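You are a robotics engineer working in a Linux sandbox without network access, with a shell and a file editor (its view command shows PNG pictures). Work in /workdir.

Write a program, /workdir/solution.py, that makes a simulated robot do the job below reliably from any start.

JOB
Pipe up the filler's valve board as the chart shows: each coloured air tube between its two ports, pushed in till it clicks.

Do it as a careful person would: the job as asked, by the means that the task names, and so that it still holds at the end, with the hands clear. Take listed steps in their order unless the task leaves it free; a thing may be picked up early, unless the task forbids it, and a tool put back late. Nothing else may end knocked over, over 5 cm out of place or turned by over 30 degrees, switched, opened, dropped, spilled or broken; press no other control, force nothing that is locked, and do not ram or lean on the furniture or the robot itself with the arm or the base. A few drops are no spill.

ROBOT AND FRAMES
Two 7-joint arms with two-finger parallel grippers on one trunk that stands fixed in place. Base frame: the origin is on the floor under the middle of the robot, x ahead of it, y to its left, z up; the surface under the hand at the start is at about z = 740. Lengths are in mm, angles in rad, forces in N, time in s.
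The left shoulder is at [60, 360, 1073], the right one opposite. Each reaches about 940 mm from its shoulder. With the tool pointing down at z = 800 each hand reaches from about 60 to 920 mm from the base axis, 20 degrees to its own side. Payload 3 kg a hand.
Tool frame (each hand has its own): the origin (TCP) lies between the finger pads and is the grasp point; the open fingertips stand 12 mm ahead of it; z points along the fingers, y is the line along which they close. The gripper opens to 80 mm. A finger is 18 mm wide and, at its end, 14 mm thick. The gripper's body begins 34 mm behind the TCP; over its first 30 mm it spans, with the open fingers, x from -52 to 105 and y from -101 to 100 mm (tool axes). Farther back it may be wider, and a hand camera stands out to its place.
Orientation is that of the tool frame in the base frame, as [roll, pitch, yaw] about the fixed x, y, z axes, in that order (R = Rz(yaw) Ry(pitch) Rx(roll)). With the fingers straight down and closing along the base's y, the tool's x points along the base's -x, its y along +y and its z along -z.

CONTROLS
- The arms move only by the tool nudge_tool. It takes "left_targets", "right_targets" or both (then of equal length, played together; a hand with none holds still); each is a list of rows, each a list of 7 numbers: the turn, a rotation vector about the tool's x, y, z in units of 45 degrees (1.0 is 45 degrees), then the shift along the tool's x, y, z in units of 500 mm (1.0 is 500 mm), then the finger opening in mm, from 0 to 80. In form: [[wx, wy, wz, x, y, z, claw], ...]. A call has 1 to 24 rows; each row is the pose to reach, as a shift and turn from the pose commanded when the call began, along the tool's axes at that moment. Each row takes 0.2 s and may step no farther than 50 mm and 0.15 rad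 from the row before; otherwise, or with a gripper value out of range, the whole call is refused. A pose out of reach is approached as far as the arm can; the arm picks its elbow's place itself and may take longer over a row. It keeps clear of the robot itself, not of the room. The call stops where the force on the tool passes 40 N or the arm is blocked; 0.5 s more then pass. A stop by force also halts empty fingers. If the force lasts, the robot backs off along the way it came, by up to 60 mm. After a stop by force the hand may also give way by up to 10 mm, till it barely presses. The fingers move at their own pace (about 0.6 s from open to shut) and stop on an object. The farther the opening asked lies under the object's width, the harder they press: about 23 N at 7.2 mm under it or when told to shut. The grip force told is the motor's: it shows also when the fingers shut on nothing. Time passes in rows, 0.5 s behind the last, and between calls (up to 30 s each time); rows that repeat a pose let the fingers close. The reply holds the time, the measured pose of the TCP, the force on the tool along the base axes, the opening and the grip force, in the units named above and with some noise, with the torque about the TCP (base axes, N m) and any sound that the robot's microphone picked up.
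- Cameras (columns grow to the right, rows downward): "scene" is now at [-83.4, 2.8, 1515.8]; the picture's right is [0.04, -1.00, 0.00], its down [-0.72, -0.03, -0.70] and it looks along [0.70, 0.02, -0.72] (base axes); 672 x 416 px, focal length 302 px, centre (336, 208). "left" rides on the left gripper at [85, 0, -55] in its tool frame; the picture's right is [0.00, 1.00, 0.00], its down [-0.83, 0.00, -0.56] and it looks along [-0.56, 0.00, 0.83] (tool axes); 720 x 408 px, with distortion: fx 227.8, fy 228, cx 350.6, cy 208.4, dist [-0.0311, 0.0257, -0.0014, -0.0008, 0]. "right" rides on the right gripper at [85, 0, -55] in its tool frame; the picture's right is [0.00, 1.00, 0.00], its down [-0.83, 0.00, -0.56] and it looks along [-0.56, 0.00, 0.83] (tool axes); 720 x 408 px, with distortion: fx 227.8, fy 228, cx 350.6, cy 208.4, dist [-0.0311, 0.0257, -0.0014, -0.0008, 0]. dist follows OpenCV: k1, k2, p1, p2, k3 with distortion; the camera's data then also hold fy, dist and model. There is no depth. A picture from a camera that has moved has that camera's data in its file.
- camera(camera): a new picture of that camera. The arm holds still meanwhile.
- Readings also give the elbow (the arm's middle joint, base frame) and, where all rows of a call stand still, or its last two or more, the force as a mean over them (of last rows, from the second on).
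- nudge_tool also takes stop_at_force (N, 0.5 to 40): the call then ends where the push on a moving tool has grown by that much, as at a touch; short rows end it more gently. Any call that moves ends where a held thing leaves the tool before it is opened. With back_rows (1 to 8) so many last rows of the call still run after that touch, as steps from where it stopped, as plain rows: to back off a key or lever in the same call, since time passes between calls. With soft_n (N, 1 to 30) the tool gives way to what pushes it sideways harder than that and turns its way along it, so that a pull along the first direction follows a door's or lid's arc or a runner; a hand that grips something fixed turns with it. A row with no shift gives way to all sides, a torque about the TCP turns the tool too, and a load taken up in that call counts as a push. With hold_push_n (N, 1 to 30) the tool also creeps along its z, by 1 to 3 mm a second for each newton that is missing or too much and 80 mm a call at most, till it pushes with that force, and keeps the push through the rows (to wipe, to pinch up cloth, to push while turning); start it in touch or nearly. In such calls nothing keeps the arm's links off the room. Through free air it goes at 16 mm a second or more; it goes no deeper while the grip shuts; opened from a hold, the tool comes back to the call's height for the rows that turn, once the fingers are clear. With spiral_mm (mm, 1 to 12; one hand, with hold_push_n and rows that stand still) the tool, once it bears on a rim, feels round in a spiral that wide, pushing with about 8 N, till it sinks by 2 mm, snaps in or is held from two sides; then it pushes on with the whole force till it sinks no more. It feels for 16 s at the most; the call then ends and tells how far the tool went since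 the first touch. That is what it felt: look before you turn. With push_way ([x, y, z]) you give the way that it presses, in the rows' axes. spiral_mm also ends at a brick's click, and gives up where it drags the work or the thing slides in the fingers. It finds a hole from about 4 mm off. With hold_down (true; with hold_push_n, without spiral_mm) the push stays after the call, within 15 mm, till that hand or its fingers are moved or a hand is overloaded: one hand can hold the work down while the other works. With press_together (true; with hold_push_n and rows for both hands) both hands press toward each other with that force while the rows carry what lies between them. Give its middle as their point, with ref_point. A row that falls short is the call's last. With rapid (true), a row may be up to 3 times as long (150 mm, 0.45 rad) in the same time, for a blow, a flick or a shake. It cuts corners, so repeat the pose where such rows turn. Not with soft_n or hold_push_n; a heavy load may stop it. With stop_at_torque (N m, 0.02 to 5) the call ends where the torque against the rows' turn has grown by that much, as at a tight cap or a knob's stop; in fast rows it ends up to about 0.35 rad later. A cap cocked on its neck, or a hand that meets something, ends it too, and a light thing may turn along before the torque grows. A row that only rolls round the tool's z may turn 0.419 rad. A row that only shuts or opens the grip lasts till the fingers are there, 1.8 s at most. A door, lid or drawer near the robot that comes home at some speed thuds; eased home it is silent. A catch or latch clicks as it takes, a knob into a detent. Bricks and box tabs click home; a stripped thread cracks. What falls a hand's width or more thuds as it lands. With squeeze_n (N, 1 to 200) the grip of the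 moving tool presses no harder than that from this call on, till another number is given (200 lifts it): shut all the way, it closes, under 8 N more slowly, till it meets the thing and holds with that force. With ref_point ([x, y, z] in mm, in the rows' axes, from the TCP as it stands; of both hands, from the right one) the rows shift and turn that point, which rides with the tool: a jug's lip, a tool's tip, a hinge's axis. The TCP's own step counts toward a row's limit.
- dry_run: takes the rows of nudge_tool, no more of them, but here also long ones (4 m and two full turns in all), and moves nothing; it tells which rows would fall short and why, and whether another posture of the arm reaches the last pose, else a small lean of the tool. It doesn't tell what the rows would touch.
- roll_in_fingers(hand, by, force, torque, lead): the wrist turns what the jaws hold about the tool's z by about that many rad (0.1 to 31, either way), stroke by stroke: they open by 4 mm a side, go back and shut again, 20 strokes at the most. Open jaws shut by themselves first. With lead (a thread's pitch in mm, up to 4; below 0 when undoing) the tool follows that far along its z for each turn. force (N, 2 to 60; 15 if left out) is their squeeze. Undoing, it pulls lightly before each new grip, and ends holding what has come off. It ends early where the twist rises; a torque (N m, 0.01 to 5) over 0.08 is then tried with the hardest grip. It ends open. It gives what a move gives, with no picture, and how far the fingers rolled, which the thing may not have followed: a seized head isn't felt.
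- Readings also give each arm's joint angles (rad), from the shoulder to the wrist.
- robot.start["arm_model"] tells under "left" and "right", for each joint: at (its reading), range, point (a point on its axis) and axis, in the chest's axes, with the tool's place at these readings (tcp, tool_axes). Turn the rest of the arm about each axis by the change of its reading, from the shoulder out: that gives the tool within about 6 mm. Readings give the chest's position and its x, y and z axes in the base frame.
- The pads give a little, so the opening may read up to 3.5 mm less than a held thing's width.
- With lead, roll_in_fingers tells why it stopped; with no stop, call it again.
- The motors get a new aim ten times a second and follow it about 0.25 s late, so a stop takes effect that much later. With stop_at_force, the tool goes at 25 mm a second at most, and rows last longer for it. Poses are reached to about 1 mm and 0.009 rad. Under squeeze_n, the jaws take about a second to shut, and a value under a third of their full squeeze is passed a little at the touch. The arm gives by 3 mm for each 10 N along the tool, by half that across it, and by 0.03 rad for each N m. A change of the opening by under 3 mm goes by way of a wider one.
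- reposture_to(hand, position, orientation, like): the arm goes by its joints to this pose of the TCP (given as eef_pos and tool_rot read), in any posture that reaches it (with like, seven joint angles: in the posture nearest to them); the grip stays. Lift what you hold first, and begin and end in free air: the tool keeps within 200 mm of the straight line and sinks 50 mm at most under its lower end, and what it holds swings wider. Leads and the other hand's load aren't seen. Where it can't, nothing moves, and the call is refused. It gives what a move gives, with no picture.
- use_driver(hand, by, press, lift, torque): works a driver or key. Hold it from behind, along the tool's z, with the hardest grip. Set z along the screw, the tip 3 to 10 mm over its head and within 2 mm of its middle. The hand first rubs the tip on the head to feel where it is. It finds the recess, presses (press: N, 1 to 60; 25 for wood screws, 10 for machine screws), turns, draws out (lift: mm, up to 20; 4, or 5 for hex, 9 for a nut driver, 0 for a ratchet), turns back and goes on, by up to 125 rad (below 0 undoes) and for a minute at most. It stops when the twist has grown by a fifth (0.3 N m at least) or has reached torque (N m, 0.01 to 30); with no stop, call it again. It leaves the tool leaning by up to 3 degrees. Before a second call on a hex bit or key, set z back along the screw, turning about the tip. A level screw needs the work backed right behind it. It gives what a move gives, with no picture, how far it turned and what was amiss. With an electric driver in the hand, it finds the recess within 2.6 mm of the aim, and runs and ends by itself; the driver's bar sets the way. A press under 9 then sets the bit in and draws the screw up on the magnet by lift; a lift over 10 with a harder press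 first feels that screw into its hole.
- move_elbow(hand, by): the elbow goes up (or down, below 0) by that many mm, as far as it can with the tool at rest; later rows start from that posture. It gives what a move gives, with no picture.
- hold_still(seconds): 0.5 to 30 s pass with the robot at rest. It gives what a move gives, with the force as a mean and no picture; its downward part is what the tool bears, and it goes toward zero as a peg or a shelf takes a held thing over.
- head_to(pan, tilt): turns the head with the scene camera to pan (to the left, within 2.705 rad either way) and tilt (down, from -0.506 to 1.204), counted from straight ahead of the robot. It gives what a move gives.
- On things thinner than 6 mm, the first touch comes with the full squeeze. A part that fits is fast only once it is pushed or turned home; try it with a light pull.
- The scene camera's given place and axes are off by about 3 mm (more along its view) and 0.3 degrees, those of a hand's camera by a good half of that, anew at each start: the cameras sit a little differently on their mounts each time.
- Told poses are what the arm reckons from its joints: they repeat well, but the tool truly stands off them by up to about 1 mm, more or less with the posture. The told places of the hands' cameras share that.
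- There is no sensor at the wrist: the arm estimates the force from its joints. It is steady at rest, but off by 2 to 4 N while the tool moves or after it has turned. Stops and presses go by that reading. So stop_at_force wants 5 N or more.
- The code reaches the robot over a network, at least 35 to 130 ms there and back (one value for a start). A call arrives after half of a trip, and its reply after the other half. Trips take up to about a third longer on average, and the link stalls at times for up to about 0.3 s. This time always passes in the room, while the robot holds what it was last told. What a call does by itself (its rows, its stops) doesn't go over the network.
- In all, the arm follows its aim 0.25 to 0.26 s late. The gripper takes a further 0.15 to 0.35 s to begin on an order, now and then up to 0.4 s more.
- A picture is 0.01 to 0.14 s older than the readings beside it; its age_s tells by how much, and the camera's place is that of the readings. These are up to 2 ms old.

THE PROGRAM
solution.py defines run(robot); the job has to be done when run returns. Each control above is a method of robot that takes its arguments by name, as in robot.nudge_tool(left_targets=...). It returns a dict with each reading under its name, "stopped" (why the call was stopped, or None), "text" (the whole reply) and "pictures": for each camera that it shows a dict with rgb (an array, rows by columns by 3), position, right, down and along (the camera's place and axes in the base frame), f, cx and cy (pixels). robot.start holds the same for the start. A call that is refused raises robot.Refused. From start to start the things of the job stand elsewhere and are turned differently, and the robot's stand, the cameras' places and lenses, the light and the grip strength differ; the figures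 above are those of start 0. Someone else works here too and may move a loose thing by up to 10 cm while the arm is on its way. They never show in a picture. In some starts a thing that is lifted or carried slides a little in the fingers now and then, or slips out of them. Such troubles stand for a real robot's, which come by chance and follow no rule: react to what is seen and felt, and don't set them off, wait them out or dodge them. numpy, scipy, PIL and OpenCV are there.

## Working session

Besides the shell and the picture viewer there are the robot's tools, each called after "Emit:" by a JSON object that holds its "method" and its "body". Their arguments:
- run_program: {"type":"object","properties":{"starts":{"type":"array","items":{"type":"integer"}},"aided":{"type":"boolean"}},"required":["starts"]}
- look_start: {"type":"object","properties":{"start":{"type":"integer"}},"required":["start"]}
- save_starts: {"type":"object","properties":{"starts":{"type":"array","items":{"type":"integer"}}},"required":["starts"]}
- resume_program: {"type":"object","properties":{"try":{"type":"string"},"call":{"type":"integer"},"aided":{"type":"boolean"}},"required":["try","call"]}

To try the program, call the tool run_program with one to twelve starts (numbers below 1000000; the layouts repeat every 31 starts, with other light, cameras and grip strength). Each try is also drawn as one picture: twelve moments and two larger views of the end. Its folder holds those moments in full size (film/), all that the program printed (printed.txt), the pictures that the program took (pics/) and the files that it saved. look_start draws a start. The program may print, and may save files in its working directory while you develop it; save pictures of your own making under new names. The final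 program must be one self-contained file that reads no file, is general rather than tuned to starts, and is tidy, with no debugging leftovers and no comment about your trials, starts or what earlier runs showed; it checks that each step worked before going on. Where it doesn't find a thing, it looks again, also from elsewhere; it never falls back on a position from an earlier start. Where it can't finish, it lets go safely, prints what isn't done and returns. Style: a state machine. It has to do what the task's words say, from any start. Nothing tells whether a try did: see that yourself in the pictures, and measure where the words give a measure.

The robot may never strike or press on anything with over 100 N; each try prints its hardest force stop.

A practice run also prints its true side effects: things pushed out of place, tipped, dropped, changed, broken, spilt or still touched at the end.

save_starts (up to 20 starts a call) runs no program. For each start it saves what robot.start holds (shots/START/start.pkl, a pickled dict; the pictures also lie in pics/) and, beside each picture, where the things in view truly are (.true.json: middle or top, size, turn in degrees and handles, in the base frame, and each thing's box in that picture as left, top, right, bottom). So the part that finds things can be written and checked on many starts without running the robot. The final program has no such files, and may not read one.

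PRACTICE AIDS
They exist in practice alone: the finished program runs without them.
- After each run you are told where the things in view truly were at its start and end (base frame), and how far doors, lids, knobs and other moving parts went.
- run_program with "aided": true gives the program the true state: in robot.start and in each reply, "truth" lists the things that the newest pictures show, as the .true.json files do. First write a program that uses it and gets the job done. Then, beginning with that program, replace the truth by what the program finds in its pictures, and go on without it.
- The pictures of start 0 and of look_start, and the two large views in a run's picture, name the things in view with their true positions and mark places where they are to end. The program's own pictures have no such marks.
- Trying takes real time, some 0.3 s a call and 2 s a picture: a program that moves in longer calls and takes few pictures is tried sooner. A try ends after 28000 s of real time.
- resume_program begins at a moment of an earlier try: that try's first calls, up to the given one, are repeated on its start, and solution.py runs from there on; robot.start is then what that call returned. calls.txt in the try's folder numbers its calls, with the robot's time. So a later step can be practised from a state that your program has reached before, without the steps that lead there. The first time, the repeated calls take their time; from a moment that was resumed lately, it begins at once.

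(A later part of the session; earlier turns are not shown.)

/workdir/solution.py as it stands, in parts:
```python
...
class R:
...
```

View /workdir/v/a.png

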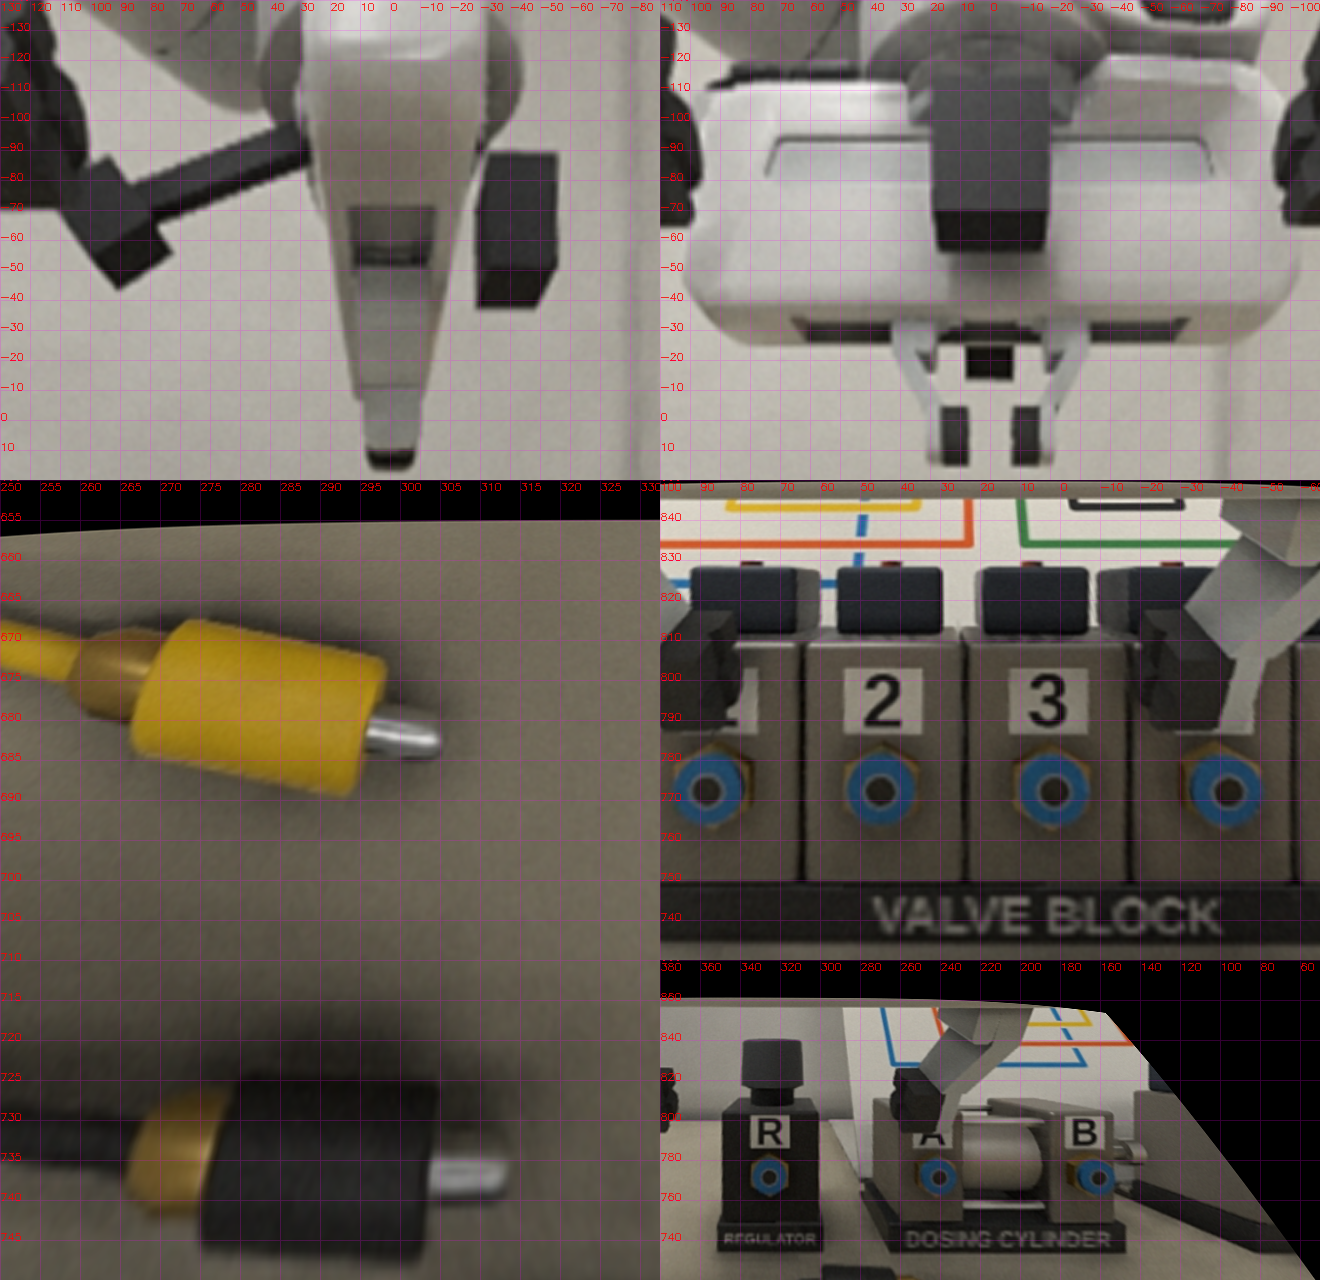

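```bash
cd /workdir; cat > base.py <<'EOF'
import numpy as np, pickle, time
from scipy.spatial.transform import Rotation as Rot
np.set_printoptions(precision=2,suppress=True,linewidth=200)
def rot(h,t,roll=0):
    return Rot.from_euler('ZXY',[h,roll,-t],degrees=True).as_matrix()@np.diag([1.,-1,-1])
def hv(h): return np.array([np.cos(np.radians(h)),np.sin(np.radians(h)),0])
class Hand:
    def __init__(s,robot,n):
        s.r=robot; s.n=n; s.last=robot.start; s.sg=1 if n=='left' else -1
        s.p=np.array(robot.start[n+'_eef_pos']); s.a=np.array([180.*s.sg,0,0]); s.R=rot(*s.a); s.g=80
    def meas(s): return np.array(s.last[s.n+'_eef_pos']),Rot.from_euler('xyz',s.last[s.n+'_tool_rot']).as_matrix()
    def go(s,p=None,h=None,t=None,g=None,n=1,tag='',step=40,hold=0,roll=0,**k):
        p=s.p.copy() if p is None else np.array(p,float)
        a=np.array([s.a[0] if h is None else h,s.a[1] if t is None else t,roll],float)
        if g is not None: s.g=g
        n=max(n,int(max(np.linalg.norm(p-s.p)/step,np.linalg.norm(a-s.a)/8))+1)
        way=[(s.p+(p-s.p)*(i+1)/n,rot(*(s.a+(a-s.a)*(i+1)/n))) for i in range(n)]
        way+=[way[-1]]*hold
        for i in range(0,len(way),24):
            rows=[list(Rot.from_matrix(s.R.T@R).as_rotvec()/(np.pi/4))+list(s.R.T@(q-s.p)/500)+[s.g] for q,R in way[i:i+24]]
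            s.last=s.r.nudge_tool(**{s.n+'_targets':rows},**k)
            s.p,s.R=way[i:i+24][-1]
        s.a=a
        mp,mR=s.meas(); L=s.last
        extra=[l for l in L['text'].split('\n') if not l.startswith(('left','right','chest','head','clock'))]
        print(tag,s.n[0],L['clock'],p,a,'err',mp-s.p,np.degrees(Rot.from_matrix(mR@s.R.T).as_rotvec()),'F',L[s.n+'_contact_force'],'w',L[s.n+'_grip_width'],L[s.n+'_finger_force'],'q',np.array(L[s.n+'_joint angles']),L['stopped'],extra)
        if L['stopped'] or 'hold_push_n' in k: s.p=mp
    def look(s):
        s.pic=s.r.camera(camera=s.n); return s.pic
def plugs(robot,col):
    T=robot.camera(camera='scene')['truth']
    T=T['things'] if isinstance(T,dict) else T
    out=[]
    tube=[t for t in T if t['name']==col+' air tube'][0]
    for t in T:
        if t['name']==col+' plug':
            c=np.array(t['centre']); e=min(tube['corners'],key=lambda q:np.linalg.norm(q-c)); d=c-e
            out.append((c,np.degrees(np.arctan2(d[1],d[0])),t['tilt'],t['yaw']))
    print(out)
    return sorted(out,key=lambda o:-o[0][1])
def show(pic,col):
    T=pic['truth']; T=T['things'] if isinstance(T,dict) else T
    print('   truth',[(t['centre'],t['tilt'],t['yaw']) for t in T if t['name']==col+' plug'])
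EOF
cat > e.py <<'EOF'
def run(robot):
    L=Hand(robot,'left');R=Hand(robot,'right')
    Z=np.array([0,0,1.])
    for H,i,py in ((L,0,324.5),(R,-1,80.6)):
        c,h,_,_=plugs(robot,'blue')[i]; c[2]=747.5
        if H is R and h>0: h-=360
        off=lambda h:-4*hv(h)+8.5*Z
        H.go(c+off(h)+60*Z,h,30,40);H.look()
        H.go(c+off(h),step=15,hold=1);H.look()
        H.go(g=0,n=5);show(H.look(),'blue')
        H.go(H.p+60*Z,step=20);show(H.look(),'blue')
        port=np.array([758.6,py,779.2]); X=hv(0)
        H.go(port-110*X+off(0)+20*Z,0,step=25);show(H.look(),'blue')
        H.go(port-100*X+off(0),step=25);show(H.look(),'blue')
        H.go(port-70*X+off(0),step=25);show(H.look(),'blue')
        H.go(port-28*X+off(0),step=15,hold=2);show(H.look(),'blue')
        for d in (24,22,20,18,16,14,12,10):
            H.go(port-d*X+off(0),hold=2,tag=d);show(H.look(),'blue')
            if 'click' in H.last['text']: print(H.last['text'],H.last.keys()); break
        H.go(port-17*X+off(0),hold=2,tag='pull');show(H.look(),'blue')
        H.go(port-14*X+off(0),hold=2)
        H.go(g=24,n=4);show(H.look(),'blue')
        H.go(H.p+80*Z-20*X);show(H.look(),'blue')
        H.go([500,330*H.sg,1000],90*H.sg,20);H.look()
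EOF
cat base.py e.py > solution.py
```

```text
(no output)
```

Emit:
{"method": "run_program", "body": {"starts": [0], "aided": true}}

```text
start 0: the program ran to its end; ended at 71 s after 84 calls; force stops 0; side effects: none; picture: runs/004_start0/film.png
truly, at the start (base frame, mm): blue air tube middle [469.0, -11.0, 743.0]; blue plug middle [482.0, 220.0, 747.0], turned 176.0 degrees; blue plug middle [457.0, -241.0, 747.0], turned -2.0 degrees; orange air tube middle [583.0, 18.0, 743.0]; orange plug middle [569.0, 248.0, 747.0], turned 4.0 degrees; orange plug middle [597.0, -212.0, 747.0], turned -175.0 degrees; yellow air tube middle [646.0, 96.0, 744.0]; yellow plug middle [678.0, 284.0, 747.0], turned 168.0 degrees; yellow plug middle [640.0, -93.0, 747.0], turned 6.0 degrees; green air tube middle [699.0, -44.0, 744.0]; green plug middle [685.0, 156.0, 747.0], turned 9.0 degrees; green plug middle [694.0, -244.0, 747.0], turned 177.0 degrees; black air tube middle [727.0, 121.0, 744.0]; black plug middle [735.0, 292.0, 748.0], turned 168.0 degrees; black plug middle [723.0, -50.0, 748.0], turned 153.0 degrees; piston middle [681.0, -340.0, 802.0], turned -90.0 degrees
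truly, at the end (base frame, mm): blue air tube middle [637.0, 203.0, 759.0]; blue plug middle [744.0, 325.0, 778.0], turned 97.0 degrees; orange air tube middle [583.0, 18.0, 743.0]; orange plug middle [570.0, 248.0, 748.0], turned 178.0 degrees; orange plug middle [599.0, -212.0, 748.0], turned 9.0 degrees; yellow air tube middle [646.0, 96.0, 744.0]; yellow plug middle [678.0, 284.0, 747.0], turned 168.0 degrees; yellow plug middle [640.0, -93.0, 747.0], turned 6.0 degrees; green air tube middle [699.0, -44.0, 744.0]; green plug middle [685.0, 156.0, 747.0], turned 9.0 degrees; green plug middle [694.0, -244.0, 747.0], turned 177.0 degrees; black air tube middle [727.0, 121.0, 744.0]; black plug middle [735.0, 292.0, 748.0], turned 168.0 degrees; black plug middle [723.0, -50.0, 748.0], turned 153.0 degrees; check valve middle [547.0, -340.0, 763.0], turned 90.0 degrees; check valve middle [547.0, -400.0, 763.0], turned 90.0 degrees
9 -0.13] F [-2.3, 2.7, -2.6] w 14.1 23.0 q [ 0.37  1.09  0.32  1.25 -1.06  0.58 -1.84] None []
   truth [([744.0, 325.0, 778.0], 89, 98.0), ([737.0, 80.0, 779.0], 90, 92.0)]
18 r 55.8 [736.6  80.6 787.7] [ 0. 30.  0.] err [-1.1  0.8 -0.6] [0.28 0.32 0.04] F [-4.4, 3.7, -2.6] w 14.1 23.0 q [ 0.37  1.1   0.32  1.23 -1.06  0.58 -1.84] None []
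   truth [([744.0, 325.0, 778.0], 89, 97.0), ([738.0, 81.0, 778.0], 89, 78.0)]
16 r 57.1 [738.6  80.6 787.7] [ 0. 30.  0.] err [-2.4  0.8 -0.7] [ 0.28  0.38 -0.07] F [-6.6, 3.5, -4.1] w 14.1 23.1 q [ 0.37  1.1   0.32  1.23 -1.05  0.58 -1.85] None []
   truth [([744.0, 325.0, 778.0], 89, 97.0), ([739.0, 81.0, 779.0], 89, 77.0)]
14 r 58.4 [740.6  80.6 787.7] [ 0. 30.  0.] err [-2.8  0.7 -0.5] [ 0.18  0.38 -0.01] F [-11.1, 1.3, -2.9] w 14.1 22.7 q [ 0.37  1.11  0.33  1.22 -1.05  0.59 -1.86] None []
   truth [([744.0, 325.0, 778.0], 89, 97.0), ([740.0, 81.0, 779.0], 89, 76.0)]
12 r 59.7 [742.6  80.6 787.7] [ 0. 30.  0.] err [-4.1  0.8 -0.7] [ 0.18  0.49 -0.01] F [-13.1, 0.4, -2.1] w 14.1 22.3 q [ 0.37  1.11  0.33  1.22 -1.05  0.59 -1.86] None []
   truth [([744.0, 325.0, 778.0], 89, 97.0), ([741.0, 81.0, 779.0], 89, 76.0)]
10 r 61.0 [744.6  80.6 787.7] [ 0. 30.  0.] err [-3.6  1.  -0.7] [ 0.18  0.44 -0.01] F [-13.7, 1.6, -2.2] w 14.1 22.9 q [ 0.37  1.12  0.33  1.2  -1.04  0.59 -1.87] None []
   truth [([744.0, 325.0, 778.0], 89, 97.0), ([744.0, 81.0, 778.0], 89, 76.0)]
pull r 62.4 [737.6  80.6 787.7] [ 0. 30.  0.] err [ 2.3  0.8 -0.7] [0.38 0.09 0.22] F [6.6, 8.5, -7.5] w 14.1 22.7 q [ 0.37  1.11  0.32  1.22 -1.05  0.58 -1.86] None []
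   truth [([744.0, 325.0, 778.0], 89, 97.0), ([742.0, 81.0, 778.0], 89, 79.0)]
 r 63.6 [740.6  80.6 787.7] [ 0. 30.  0.] err [-0.7  0.9 -0.7] [0.28 0.21 0.16] F [-2.3, 5.4, -5.1] w 14.1 22.7 q [ 0.37  1.11  0.33  1.21 -1.05  0.58 -1.86] None []
 r 65.9 [740.6  80.6 787.7] [ 0. 30.  0.] err [-0.7  0.9 -0.7] [0.28 0.21 0.16] F [-2.4, 1.7, -2.0] w 24.1 0.0 q [ 0.37  1.11  0.33  1.21 -1.05  0.58 -1.86] None []
   truth [([744.0, 325.0, 778.0], 89, 97.0), ([742.0, 81.0, 778.0], 89, 80.0)]
 r 67.2 [720.6  80.6 867.7] [ 0. 30.  0.] err [-0.4 -0.5 -0.7] [-0.08 -0.08  0.13] F [-3.2, 1.2, -2.6] w 24.1 0.1 q [ 0.34  0.9   0.36  1.4  -1.02  0.63 -1.86] None []
   truth [([744.0, 325.0, 778.0], 89, 97.0), ([742.0, 81.0, 778.0], 89, 80.0)]
 r 70.5 [ 500. -330. 1000.] [-90.  20.   0.] err [-0.1 -0.4 -0.3] [ 0.41 -0.19  0.29] F [-1.5, 1.3, -2.0] w 24.1 0.1 q [ 0.01 -0.19  0.17  2.48 -0.38  0.94 -1.16] None []
```

```bash
cd /workdir; cat $(ls -d runs/* | tail -1)/printed.txt | grep -v "^left\|^right\|^chest\|^head" | cut -c1-300
```

```text
[(array([482., 220., 747.]), np.float64(87.27368900609373), 90, 176.0), (array([ 457., -241.,  747.]), np.float64(-92.86240522611175), 90, -2.0)]
 l 3.4 [481.81 216.   816.  ] [87.27 30.    0.  ] err [ 0.19 -0.4   0.  ] [ 0.03  0.08 -0.14] F [0.1, -2.6, -0.1] w 40.0 0.0 q [ 0.31  0.33  0.14  2.38 -0.75  0.82 -0.54] None []
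 l 5.3 [481.81 216.   756.  ] [87.27 30.    0.  ] err [ 0.09 -0.1   0.  ] [ 0.03  0.08 -0.14] F [2.5, -2.6, 0.6] w 40.0 0.1 q [ 0.33  0.49  0.1   2.33 -0.85  0.74 -0.43] None []
 l 7.6 [481.81 216.   756.  ] [87.27 30.    0.  ] err [-0.01 -0.    0.  ] [ 0.03  0.08 -0.14] F [1.9, -3.0, 0.6] w 14.1 22.6 q [ 0.33  0.49  0.1   2.33 -0.85  0.74 -0.43] None []
   truth [([482.0, 220.0, 748.0], 90, 175.0), ([457.0, -241.0, 747.0], 90, -2.0)]
 l 9.1 [481.81 216.   816.  ] [87.27 30.    0.  ] err [ 0.09  0.4  -0.2 ] [ 0.03  0.18 -0.08] F [1.1, -3.6, 1.4] w 14.1 22.9 q [ 0.31  0.33  0.14  2.38 -0.75  0.82 -0.54] None []
   truth [([482.0, 220.0, 808.0], 90, 175.0), ([457.0, -233.0, 747.0], 90, -3.0)]
 l 12.1 [644.6 324.5 807.7] [ 0. 30.  0.] err [ 0.9 -0.9  0.1] [-0.08 -0.02 -0.05] F [0.8, -4.7, 2.1] w 14.1 22.5 q [-0.04  0.59 -0.04  1.99 -2.1  -0.07 -1.1 ] None []
   truth [([648.0, 324.0, 799.0], 90, 89.0), ([458.0, -34.0, 748.0], 90, 173.0)]
 l 13.0 [654.6 324.5 787.7] [ 0. 30.  0.] err [-0.1 -0.6  0.9] [-0.02 -0.08  0.1 ] F [-0.3, -3.0, 3.4] w 14.1 22.9 q [-0.08  0.66  0.    1.94 -2.13 -0.04 -1.08] None []
   truth [([658.0, 324.0, 780.0], 90, 89.0), ([459.0, -34.0, 748.0], 90, 171.0)]
 l 14.1 [684.6 324.5 787.7] [ 0. 30.  0.] err [0.  0.2 0. ] [-0.08  0.03  0.07] F [2.0, -3.7, 1.0] w 14.1 22.7 q [ 0.1   0.73 -0.21  1.84 -1.93 -0.16 -1.19] None []
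   truth [([688.0, 324.0, 779.0], 90, 89.0), ([458.0, -23.0, 748.0], 90, 167.0)]
 l 15.8 [726.6 324.5 787.7] [ 0. 30.  0.] err [ 0.4 -0.1 -0.2] [-0.08  0.03  0.07] F [1.0, -3.6, 0.8] w 14.1 22.8 q [ 0.4   0.95 -0.61  1.58 -1.86 -0.43 -0.99] None []
   truth [([730.0, 324.0, 779.0], 90, 89.0), ([460.0, 6.0, 748.0], 90, -14.0)]
24 l 17.2 [730.6 324.5 787.7] [ 0. 30.  0.] err [ 0.4 -0.3  0.4] [-0.08  0.03 -0.05] F [2.7, -2.5, 0.6] w 14.1 22.9 q [ 0.41  0.97 -0.63  1.55 -1.87 -0.45 -0.96] None []
   truth [([734.0, 324.0, 779.0], 90, 89.0), ([461.0, 6.0, 748.0], 90, -14.0)]
22 l 18.4 [732.6 324.5 787.7] [ 0. 30.  0.] err [ 0.2  0.3 -0.1] [-0.02  0.09  0.1 ] F [2.9, -3.0, 0.5] w 14.1 23.1 q [ 0.41  0.98 -0.64  1.53 -1.87 -0.46 -0.94] None []
   truth [([736.0, 325.0, 779.0], 88, 99.0), ([461.0, 6.0, 748.0], 90, -14.0)]
20 l 19.8 [734.6 324.5 787.7] [ 0. 30.  0.] err [-0.3  0.4 -0.3] [-0.02  0.09  0.1 ] F [-1.4, -2.3, -0.9] w 14.1 22.6 q [ 0.41  0.99 -0.65  1.52 -1.88 -0.47 -0.93] None []
   truth [([737.0, 325.0, 779.0], 88, 100.0), ([461.0, 7.0, 748.0], 90, -14.0)]
18 l 21.1 [736.6 324.5 787.7] [ 0. 30.  0.] err [-1.1  0.4 -0.3] [-0.02  0.09  0.1 ] F [-2.6, -2.1, 0.2] w 14.1 23.1 q [ 0.42  1.   -0.66  1.51 -1.88 -0.48 -0.92] None []
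   truth [([739.0, 325.0, 779.0], 88, 100.0), ([461.0, 7.0, 748.0], 90, -15.0)]
16 l 22.4 [738.6 324.5 787.7] [ 0. 30.  0.] err [-2.   0.3 -0.2] [-0.02  0.21  0.1 ] F [-4.7, -2.1, 2.5] w 14.1 23.0 q [ 0.42  1.01 -0.67  1.5  -1.88 -0.48 -0.9 ] None []
   truth [([740.0, 325.0, 779.0], 88, 100.0), ([461.0, 7.0, 748.0], 90, -15.0)]
14 l 23.7 [740.6 324.5 787.7] [ 0. 30.  0.] err [-2.9  0.4  0. ] [0.02 0.26 0.13] F [-8.5, -1.6, 1.8] w 14.1 23.5 q [ 0.42  1.02 -0.68  1.48 -1.89 -0.5  -0.89] None []
   truth [([741.0, 325.0, 779.0], 88, 101.0), ([461.0, 8.0, 748.0], 90, -16.0)]
12 l 25.0 [742.6 324.5 787.7] [ 0. 30.  0.] err [-4.   0.4 -0.1] [0.02 0.38 0.13] F [-12.0, -1.2, 2.4] w 14.1 23.2 q [ 0.43  1.03 -0.68  1.47 -1.89 -0.5  -0.88] None []
   truth [([742.0, 325.0, 779.0], 88, 101.0), ([461.0, 8.0, 748.0], 90, -16.0)]
10 l 26.3 [744.6 324.5 787.7] [ 0. 30.  0.] err [-2.9  0.5 -0.3] [0.02 0.26 0.13] F [-9.8, -1.1, 2.9] w 14.1 23.0 q [ 0.43  1.04 -0.69  1.45 -1.89 -0.51 -0.87] None ['heard: snap']
   truth [([745.0, 325.0, 779.0], 88, 101.0), ([461.0, 9.0, 748.0], 90, -17.0)]
pull l 27.6 [737.6 324.5 787.7] [ 0. 30.  0.] err [ 3.6  0.5 -0.6] [ 0.03 -0.31  0.13] F [11.6, -2.1, -0.1] w 14.1 23.3 q [ 0.41  1.02 -0.66  1.49 -1.87 -0.48 -0.91] None []
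   truth [([744.0, 325.0, 778.0], 89, 98.0), ([461.0, 9.0, 748.0], 90, -17.0)]
 l 28.9 [740.6 324.5 787.7] [ 0. 30.  0.] err [ 0.6  0.5 -0.4] [ 0.08 -0.02  0.16] F [4.3, -0.2, -1.2] w 14.1 22.6 q [ 0.42  1.03 -0.68  1.47 -1.88 -0.49 -0.89] None []
 l 31.3 [740.6 324.5 787.7] [ 0. 30.  0.] err [ 0.6  0.6 -0.4] [ 0.03 -0.02  0.13] F [0.3, -2.7, 2.0] w 24.1 0.1 q [ 0.42  1.03 -0.68  1.47 -1.88 -0.5  -0.89] None []
   truth [([744.0, 325.0, 779.0], 88, 99.0), ([461.0, 9.0, 748.0], 90, -17.0)]
 l 32.6 [720.6 324.5 867.7] [ 0. 30.  0.] err [-0.2  0.  -0.3] [-0.08 -0.02  0.07] F [0.3, -2.4, 1.8] w 24.1 0.1 q [ 0.47  0.83 -0.7   1.57 -2.1  -0.53 -0.74] None []
   truth [([744.0, 325.0, 779.0], 88, 99.0), ([461.0, 9.0, 748.0], 90, -17.0)]
 l 34.4 [ 500.  330. 1000.] [90. 20.  0.] err [145.7  -3.6 -87.9] [  5.93  -3.51 -59.77] F [1.4, -4.2, 1.5] w 24.1 0.0 q [ 0.71  0.69 -0.75  1.67 -2.85 -0.57  0.48] None []
[(array([744., 325., 779.]), np.float64(0.0), 88, 99.0), (array([461.,   9., 748.]), np.float64(-106.69924423399362), 90, -17.0)]
 r 37.4 [462.15  12.83 816.  ] [-106.7   30.     0. ] err [-0.25 -0.33 -0.3 ] [-0.04 -0.07  0.17] F [-1.5, 1.4, -1.2] w 40.0 0.0 q [ 0.57  0.65  0.28  1.81 -0.41  1.22 -0.2 ] None []
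 r 39.3 [462.15  12.83 756.  ] [-106.7   30.     0. ] err [-0.35 -0.93 -0.2 ] [-0.04 -0.07  0.06] F [-1.6, 0.5, -1.0] w 40.0 0.1 q [ 0.59  0.78  0.25  1.77 -0.45  1.14 -0.17] None []
 r 41.8 [462.15  12.83 756.  ] [-106.7   30.     0. ] err [-0.35 -0.93 -0.2 ] [ 0.07 -0.1   0.06] F [-1.6, 1.1, -1.5] w 14.1 22.9 q [ 0.59  0.78  0.25  1.77 -0.45  1.14 -0.17] None []
   truth [([744.0, 325.0, 779.0], 88, 99.0), ([461.0, 9.0, 748.0], 90, -13.0)]
 r 43.3 [462.15  12.83 816.  ] [-106.7   30.     0. ] err [-0.85 -0.53  0.  ] [ 0.07 -0.1   0.06] F [-1.7, 1.1, -0.8] w 14.1 22.7 q [ 0.57  0.65  0.28  1.81 -0.41  1.22 -0.2 ] None []
   truth [([744.0, 325.0, 779.0], 88, 99.0), ([461.0, 9.0, 808.0], 90, -13.0)]
 r 46.8 [644.6  80.6 807.7] [ 0. 30.  0.] err [-0.5 -0.5 -0.5] [0.18 0.09 0.1 ] F [-2.2, 1.5, -2.7] w 14.1 22.9 q [ 0.41  0.84  0.28  1.63 -1.18  0.51 -1.57] None []
   truth [([744.0, 325.0, 779.0], 88, 98.0), ([647.0, 80.0, 799.0], 90, 92.0)]
 r 47.8 [654.6  80.6 787.7] [ 0. 30.  0.] err [-0.3 -0.2  0.7] [ 0.28  0.03 -0.01] F [-3.2, 2.6, -1.5] w 14.1 23.1 q [ 0.42  0.9   0.27  1.57 -1.19  0.5  -1.57] None []
   truth [([744.0, 325.0, 779.0], 89, 98.0), ([657.0, 80.0, 780.0], 90, 92.0)]
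 r 48.9 [684.6  80.6 787.7] [ 0. 30.  0.] err [-0.3 -0.6 -0.3] [ 0.18  0.21 -0.13] F [-2.6, 2.4, -0.9] w 14.1 22.8 q [ 0.39  0.97  0.28  1.46 -1.14  0.52 -1.67] None []
   truth [([744.0, 325.0, 778.0], 89, 98.0), ([687.0, 80.0, 779.0], 90, 91.0)]
 r 50.6 [726.6  80.6 787.7] [ 0. 30.  0.] err [-0.5 -0.7 -0.2] [ 0.18  0.09 -0.13] F [-3.3, 3.0, -1.3] w 14.1 23.1 q [ 0.37  1.07  0.31  1.29 -1.08  0.57 -1.81] None []
   truth [([744.0, 325.0, 778.0], 89, 98.0), ([729.0, 80.0, 779.0], 90, 92.0)]
24 r 51.9 [730.6  80.6 787.7] [ 0. 30.  0.] err [-0.3 -0.6  0. ] [ 0.18  0.09 -0.13] F [-2.8, 3.1, -2.4] w 14.1 23.1 q [ 0.37  1.08  0.31  1.27 -1.07  0.57 -1.82] None []
   truth [([744.0, 325.0, 778.0], 89, 98.0), ([733.0, 80.0, 779.0], 90, 92.0)]
22 r 53.2 [732.6  80.6 787.7] [ 0. 30.  0.] err [-0.5 -0.5 -0.1] [ 0.18  0.09 -0.13] F [-2.9, 1.9, -2.6] w 14.1 22.6 q [ 0.37  1.09  0.32  1.26 -1.07  0.57 -1.83] None []
   truth [([744.0, 325.0, 778.0], 89, 98.0), ([735.0, 80.0, 779.0], 90, 92.0)]
20 r 54.5 [734.6  80.6 787.7] [ 0. 30.  0.] err [-0.4 -0.4 -0.4] [ 0.18  0.09 -0.13] F [-2.3, 2.7, -2.6] w 14.1 23.0 q [ 0.37  1.09  0.32  1.25 -1.06  0.58 -1.84] None []
   truth [([744.0, 325.0, 778.0], 89, 98.0), ([737.0, 80.0, 779.0], 90, 92.0)]
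18 r 55.8 [736.6  80.6 787.7] [ 0. 30.  0.] err [-1.1  0.8 -0.6] [0.28 0.32 0.04] F [-4.4, 3.7, -2.6] w 14.1 23.0 q [ 0.37  1.1   0.32  1.23 -1.06  0.58 -1.84] None []
   truth [([744.0, 325.0, 778.0], 89, 97.0), ([738.0, 81.0, 778.0], 89, 78.0)]
16 r 57.1 [738.6  80.6 787.7] [ 0. 30.  0.] err [-2.4  0.8 -0.7] [ 0.28  0.38 -0.07] F [-6.6, 3.5, -4.1] w 14.1 23.1 q [ 0.37  1.1   0.32  1.23 -1.05  0.58 -1.85] None []
   truth [([744.0, 325.0, 778.0], 89, 97.0), ([739.0, 81.0, 779.0], 89, 77.0)]
14 r 58.4 [740.6  80.6 787.7] [ 0. 30.  0.] err [-2.8  0.7 -0.5] [ 0.18  0.38 -0.01] F [-11.1, 1.3, -2.9] w 14.1 22.7 q [ 0.37  1.11  0.33  1.22 -1.05  0.59 -1.86] None []
   truth [([744.0, 325.0, 778.0], 89, 97.0), ([740.0, 81.0, 779.0], 89, 76.0)]
12 r 59.7 [742.6  80.6 787.7] [ 0. 30.  0.] err [-4.1  0.8 -0.7] [ 0.18  0.49 -0.01] F [-13.1, 0.4, -2.1] w 14.1 22.3 q [ 0.37  1.11  0.33  1.22 -1.05  0.59 -1.86] None []
   truth [([744.0, 325.0, 778.0], 89, 97.0), ([741.0, 81.0, 779.0], 89, 76.0)]
10 r 61.0 [744.6  80.6 787.7] [ 0. 30.  0.] err [-3.6  1.  -0.7] [ 0.18  0.44 -0.01] F [-13.7, 1.6, -2.2] w 14.1 22.9 q [ 0.37  1.12  0.33  1.2  -1.04  0.59 -1.87] None []
   truth [([744.0, 325.0, 778.0], 89, 97.0), ([744.0, 81.0, 778.0], 89, 76.0)]
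pull r 62.4 [737.6  80.6 787.7] [ 0. 30.  0.] err [ 2.3  0.8 -0.7] [0.38 0.09 0.22] F [6.6, 8.5, -7.5] w 14.1 22.7 q [ 0.37  1.11  0.32  1.22 -1.05  0.58 -1.86] None []
   truth [([744.0, 325.0, 778.0], 89, 97.0), ([742.0, 81.0, 778.0], 89, 79.0)]
 r 63.6 [740.6  80.6 787.7] [ 0. 30.  0.] err [-0.7  0.9 -0.7] [0.28 0.21 0.16] F [-2.3, 5.4, -5.1] w 14.1 22.7 q [ 0.37  1.11  0.33  1.21 -1.05  0.58 -1.86] None []
 r 65.9 [740.6  80.6 787.7] [ 0. 30.  0.] err [-0.7  0.9 -0.7] [0.28 0.21 0.16] F [-2.4, 1.7, -2.0] w 24.1 0.0 q [ 0.37  1.11  0.33  1.21 -1.05  0.58 -1.86] None []
   truth [([744.0, 325.0, 778.0], 89, 97.0), ([742.0, 81.0, 778.0], 89, 80.0)]
 r 67.2 [720.6  80.6 867.7] [ 0. 30.  0.] err [-0.4 -0.5 -0.7] [-0.08 -0.08  0.13] F [-3.2, 1.2, -2.6] w 24.1 0.1 q [ 0.34  0.9   0.36  1.4  -1.02  0.63 -1.86] None []
   truth [([744.0, 325.0, 778.0], 89, 97.0), ([742.0, 81.0, 778.0], 89, 80.0)]
 r 70.5 [ 500. -330. 1000.] [-90.  20.   0.] err [-0.1 -0.4 -0.3] [ 0.41 -0.19  0.29] F [-1.5, 1.3, -2.0] w 24.1 0.1 q [ 0.01 -0.19  0.17  2.48 -0.38  0.94 -1.16] None []
```

```bash
cd /workdir; cat > m.py <<'EOF'
import sys,cv2,glob,numpy as np
d=sys.argv[1]
if not d.startswith('runs'): d=sorted(glob.glob('runs/'+d+'*'))[-1]
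cols=int(sys.argv[2]); sc=float(sys.argv[3]); crop=None
a=sys.argv[4:]
if a[0].startswith('c'): crop=list(map(int,a[0][1:].split(','))); a=a[1:]
ims=[]
for x in a:
    f=glob.glob(d+'/pics/%03d_*.png'%int(x))[0] if x.isdigit() else glob.glob(d+'/'+x)[0]
    im=cv2.imread(f)
    if crop: im=im[crop[1]:crop[3],crop[0]:crop[2]]
    im=cv2.resize(im,None,fx=sc,fy=sc,interpolation=cv2.INTER_CUBIC if sc>1 else cv2.INTER_AREA)
    if ims: im=cv2.resize(im,ims[0].shape[1::-1])
    cv2.putText(im,x,(3,14),0,.5,(0,0,255),1); ims.append(im)
while len(ims)%cols: ims.append(ims[0]*0)
cv2.imwrite('v/a.png',np.vstack([np.hstack(ims[i:i+cols]) for i in range(0,len(ims),cols)]))
EOF
ls runs/004_start0/pics/*.png | xargs -n1 basename | sed 's/.png//;s/eft//;s/ight//' | tr '\n' ' '; ls runs/004_start0/film | tr '\n' ' '; python3 m.py 004 2 1 3 7 13 15 17 41
```

```text
000_l 000_r 000_scene 001_scene 003_l 006_l 008_l 010_l 013_l 015_l 017_l 019_l 022_l 024_l 026_l 028_l 031_l 033_l 035_l 037_l 040_l 043_l 046_l 048_l 049_scene 051_r 053_r 056_r 058_r 061_r 063_r 065_r 067_r 070_r 072_r 074_r 076_r 079_r 081_r 083_r 085_r 088_r 091_r 093_r 096_r 00_0s.png 01_0s.png 02_12s.png 03_17s.png 04_22s.png 05_33s.png 06_35s.png 07_47s.png 08_52s.png 09_57s.png 10_70s.png 11_71s.png Traceback (most recent call last):
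  File "/workdir/m.py", line 9, in <module>
    f=glob.glob(d+'/pics/%03d_*.png'%int(x))[0] if x.isdigit() else glob.glob(d+'/'+x)[0]
      ~~~~~~~~~~~~~~~~~~~~~~~~~~~~~~~~~~~~~~^^^
IndexError: list index out of range
```

View /workdir/v/a.png

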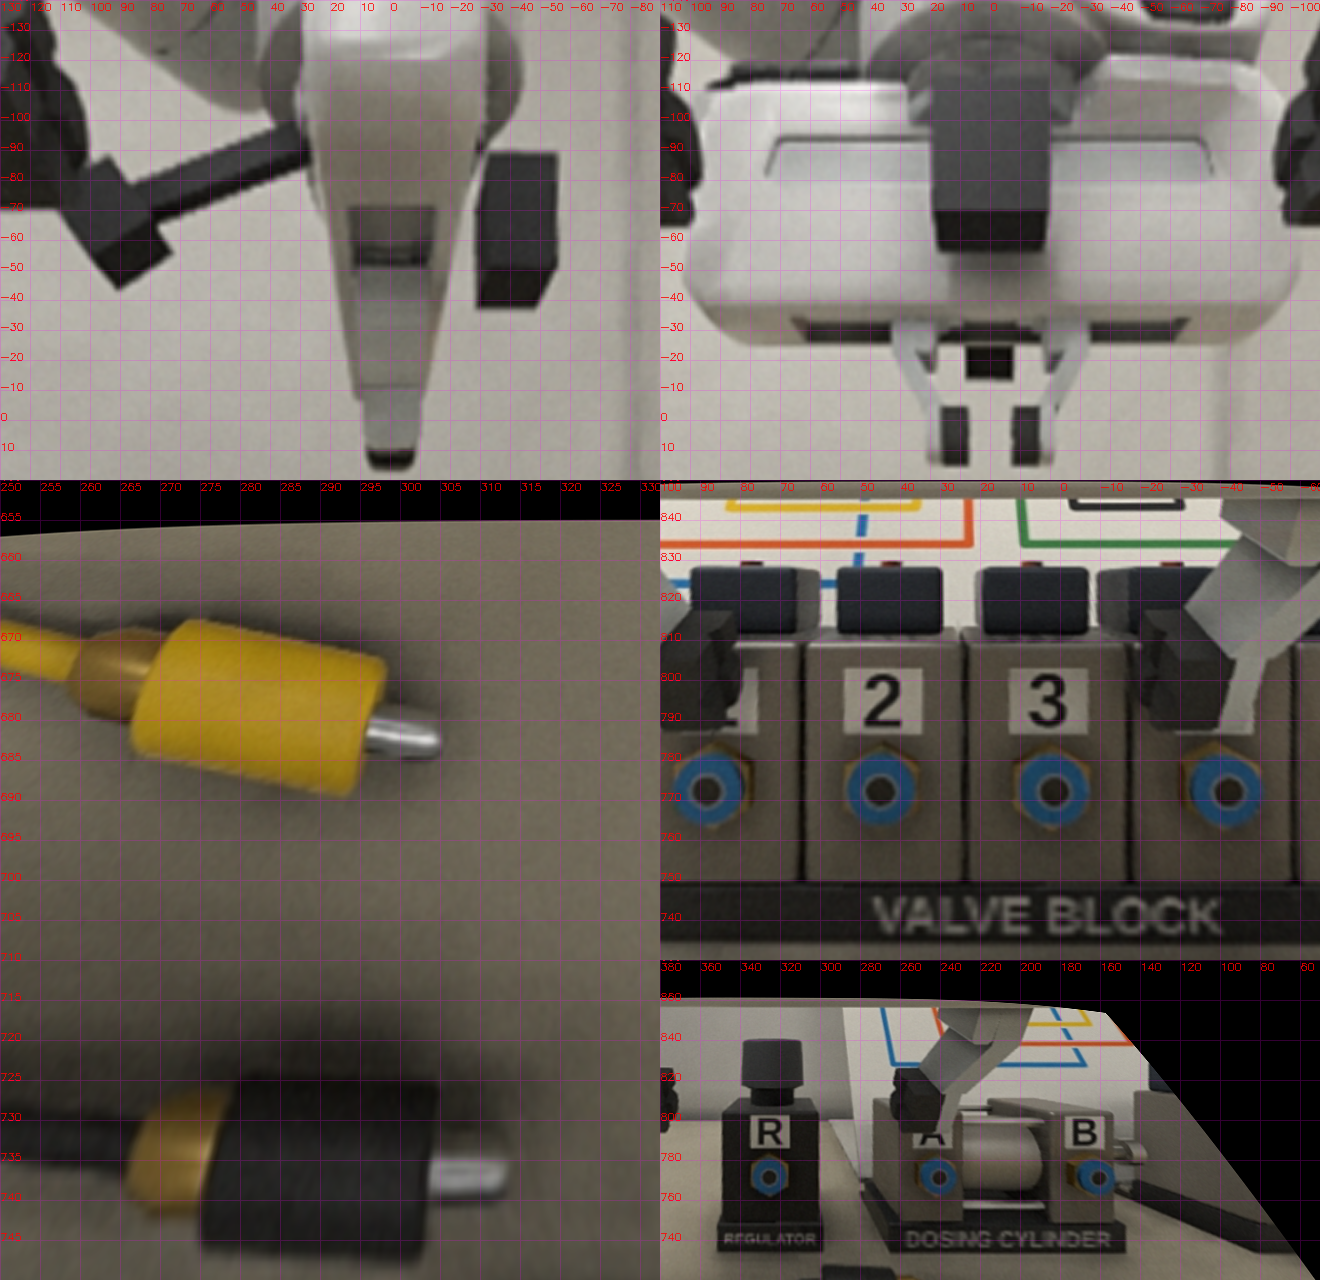

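View /workdir/runs/004_start0/film.png

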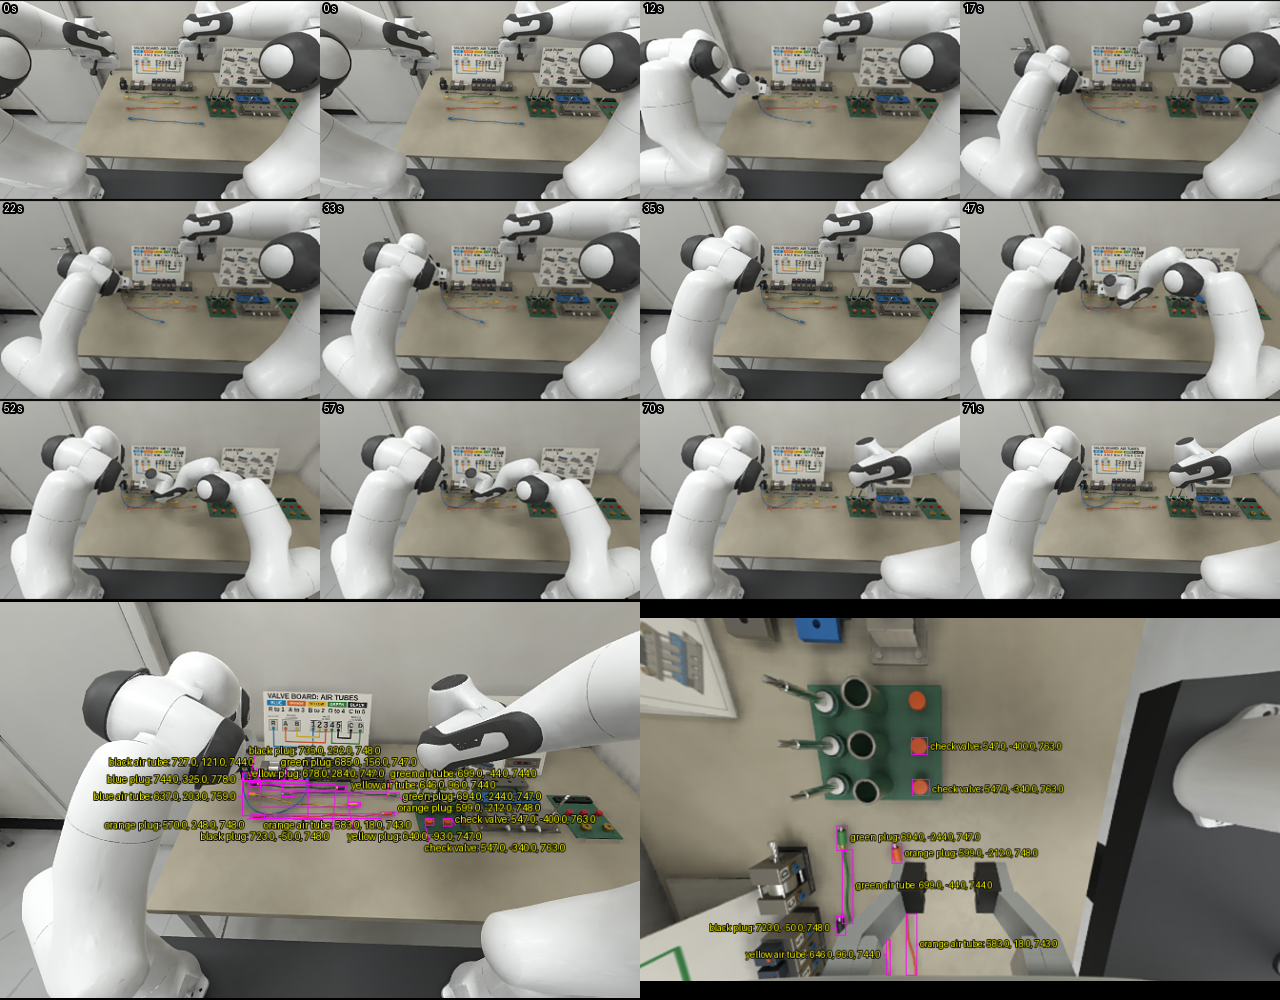

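```bash
cd /workdir; python3 m.py 004 2 1 3 8 15 17 43 93 && echo ok
```

```text
ok
```

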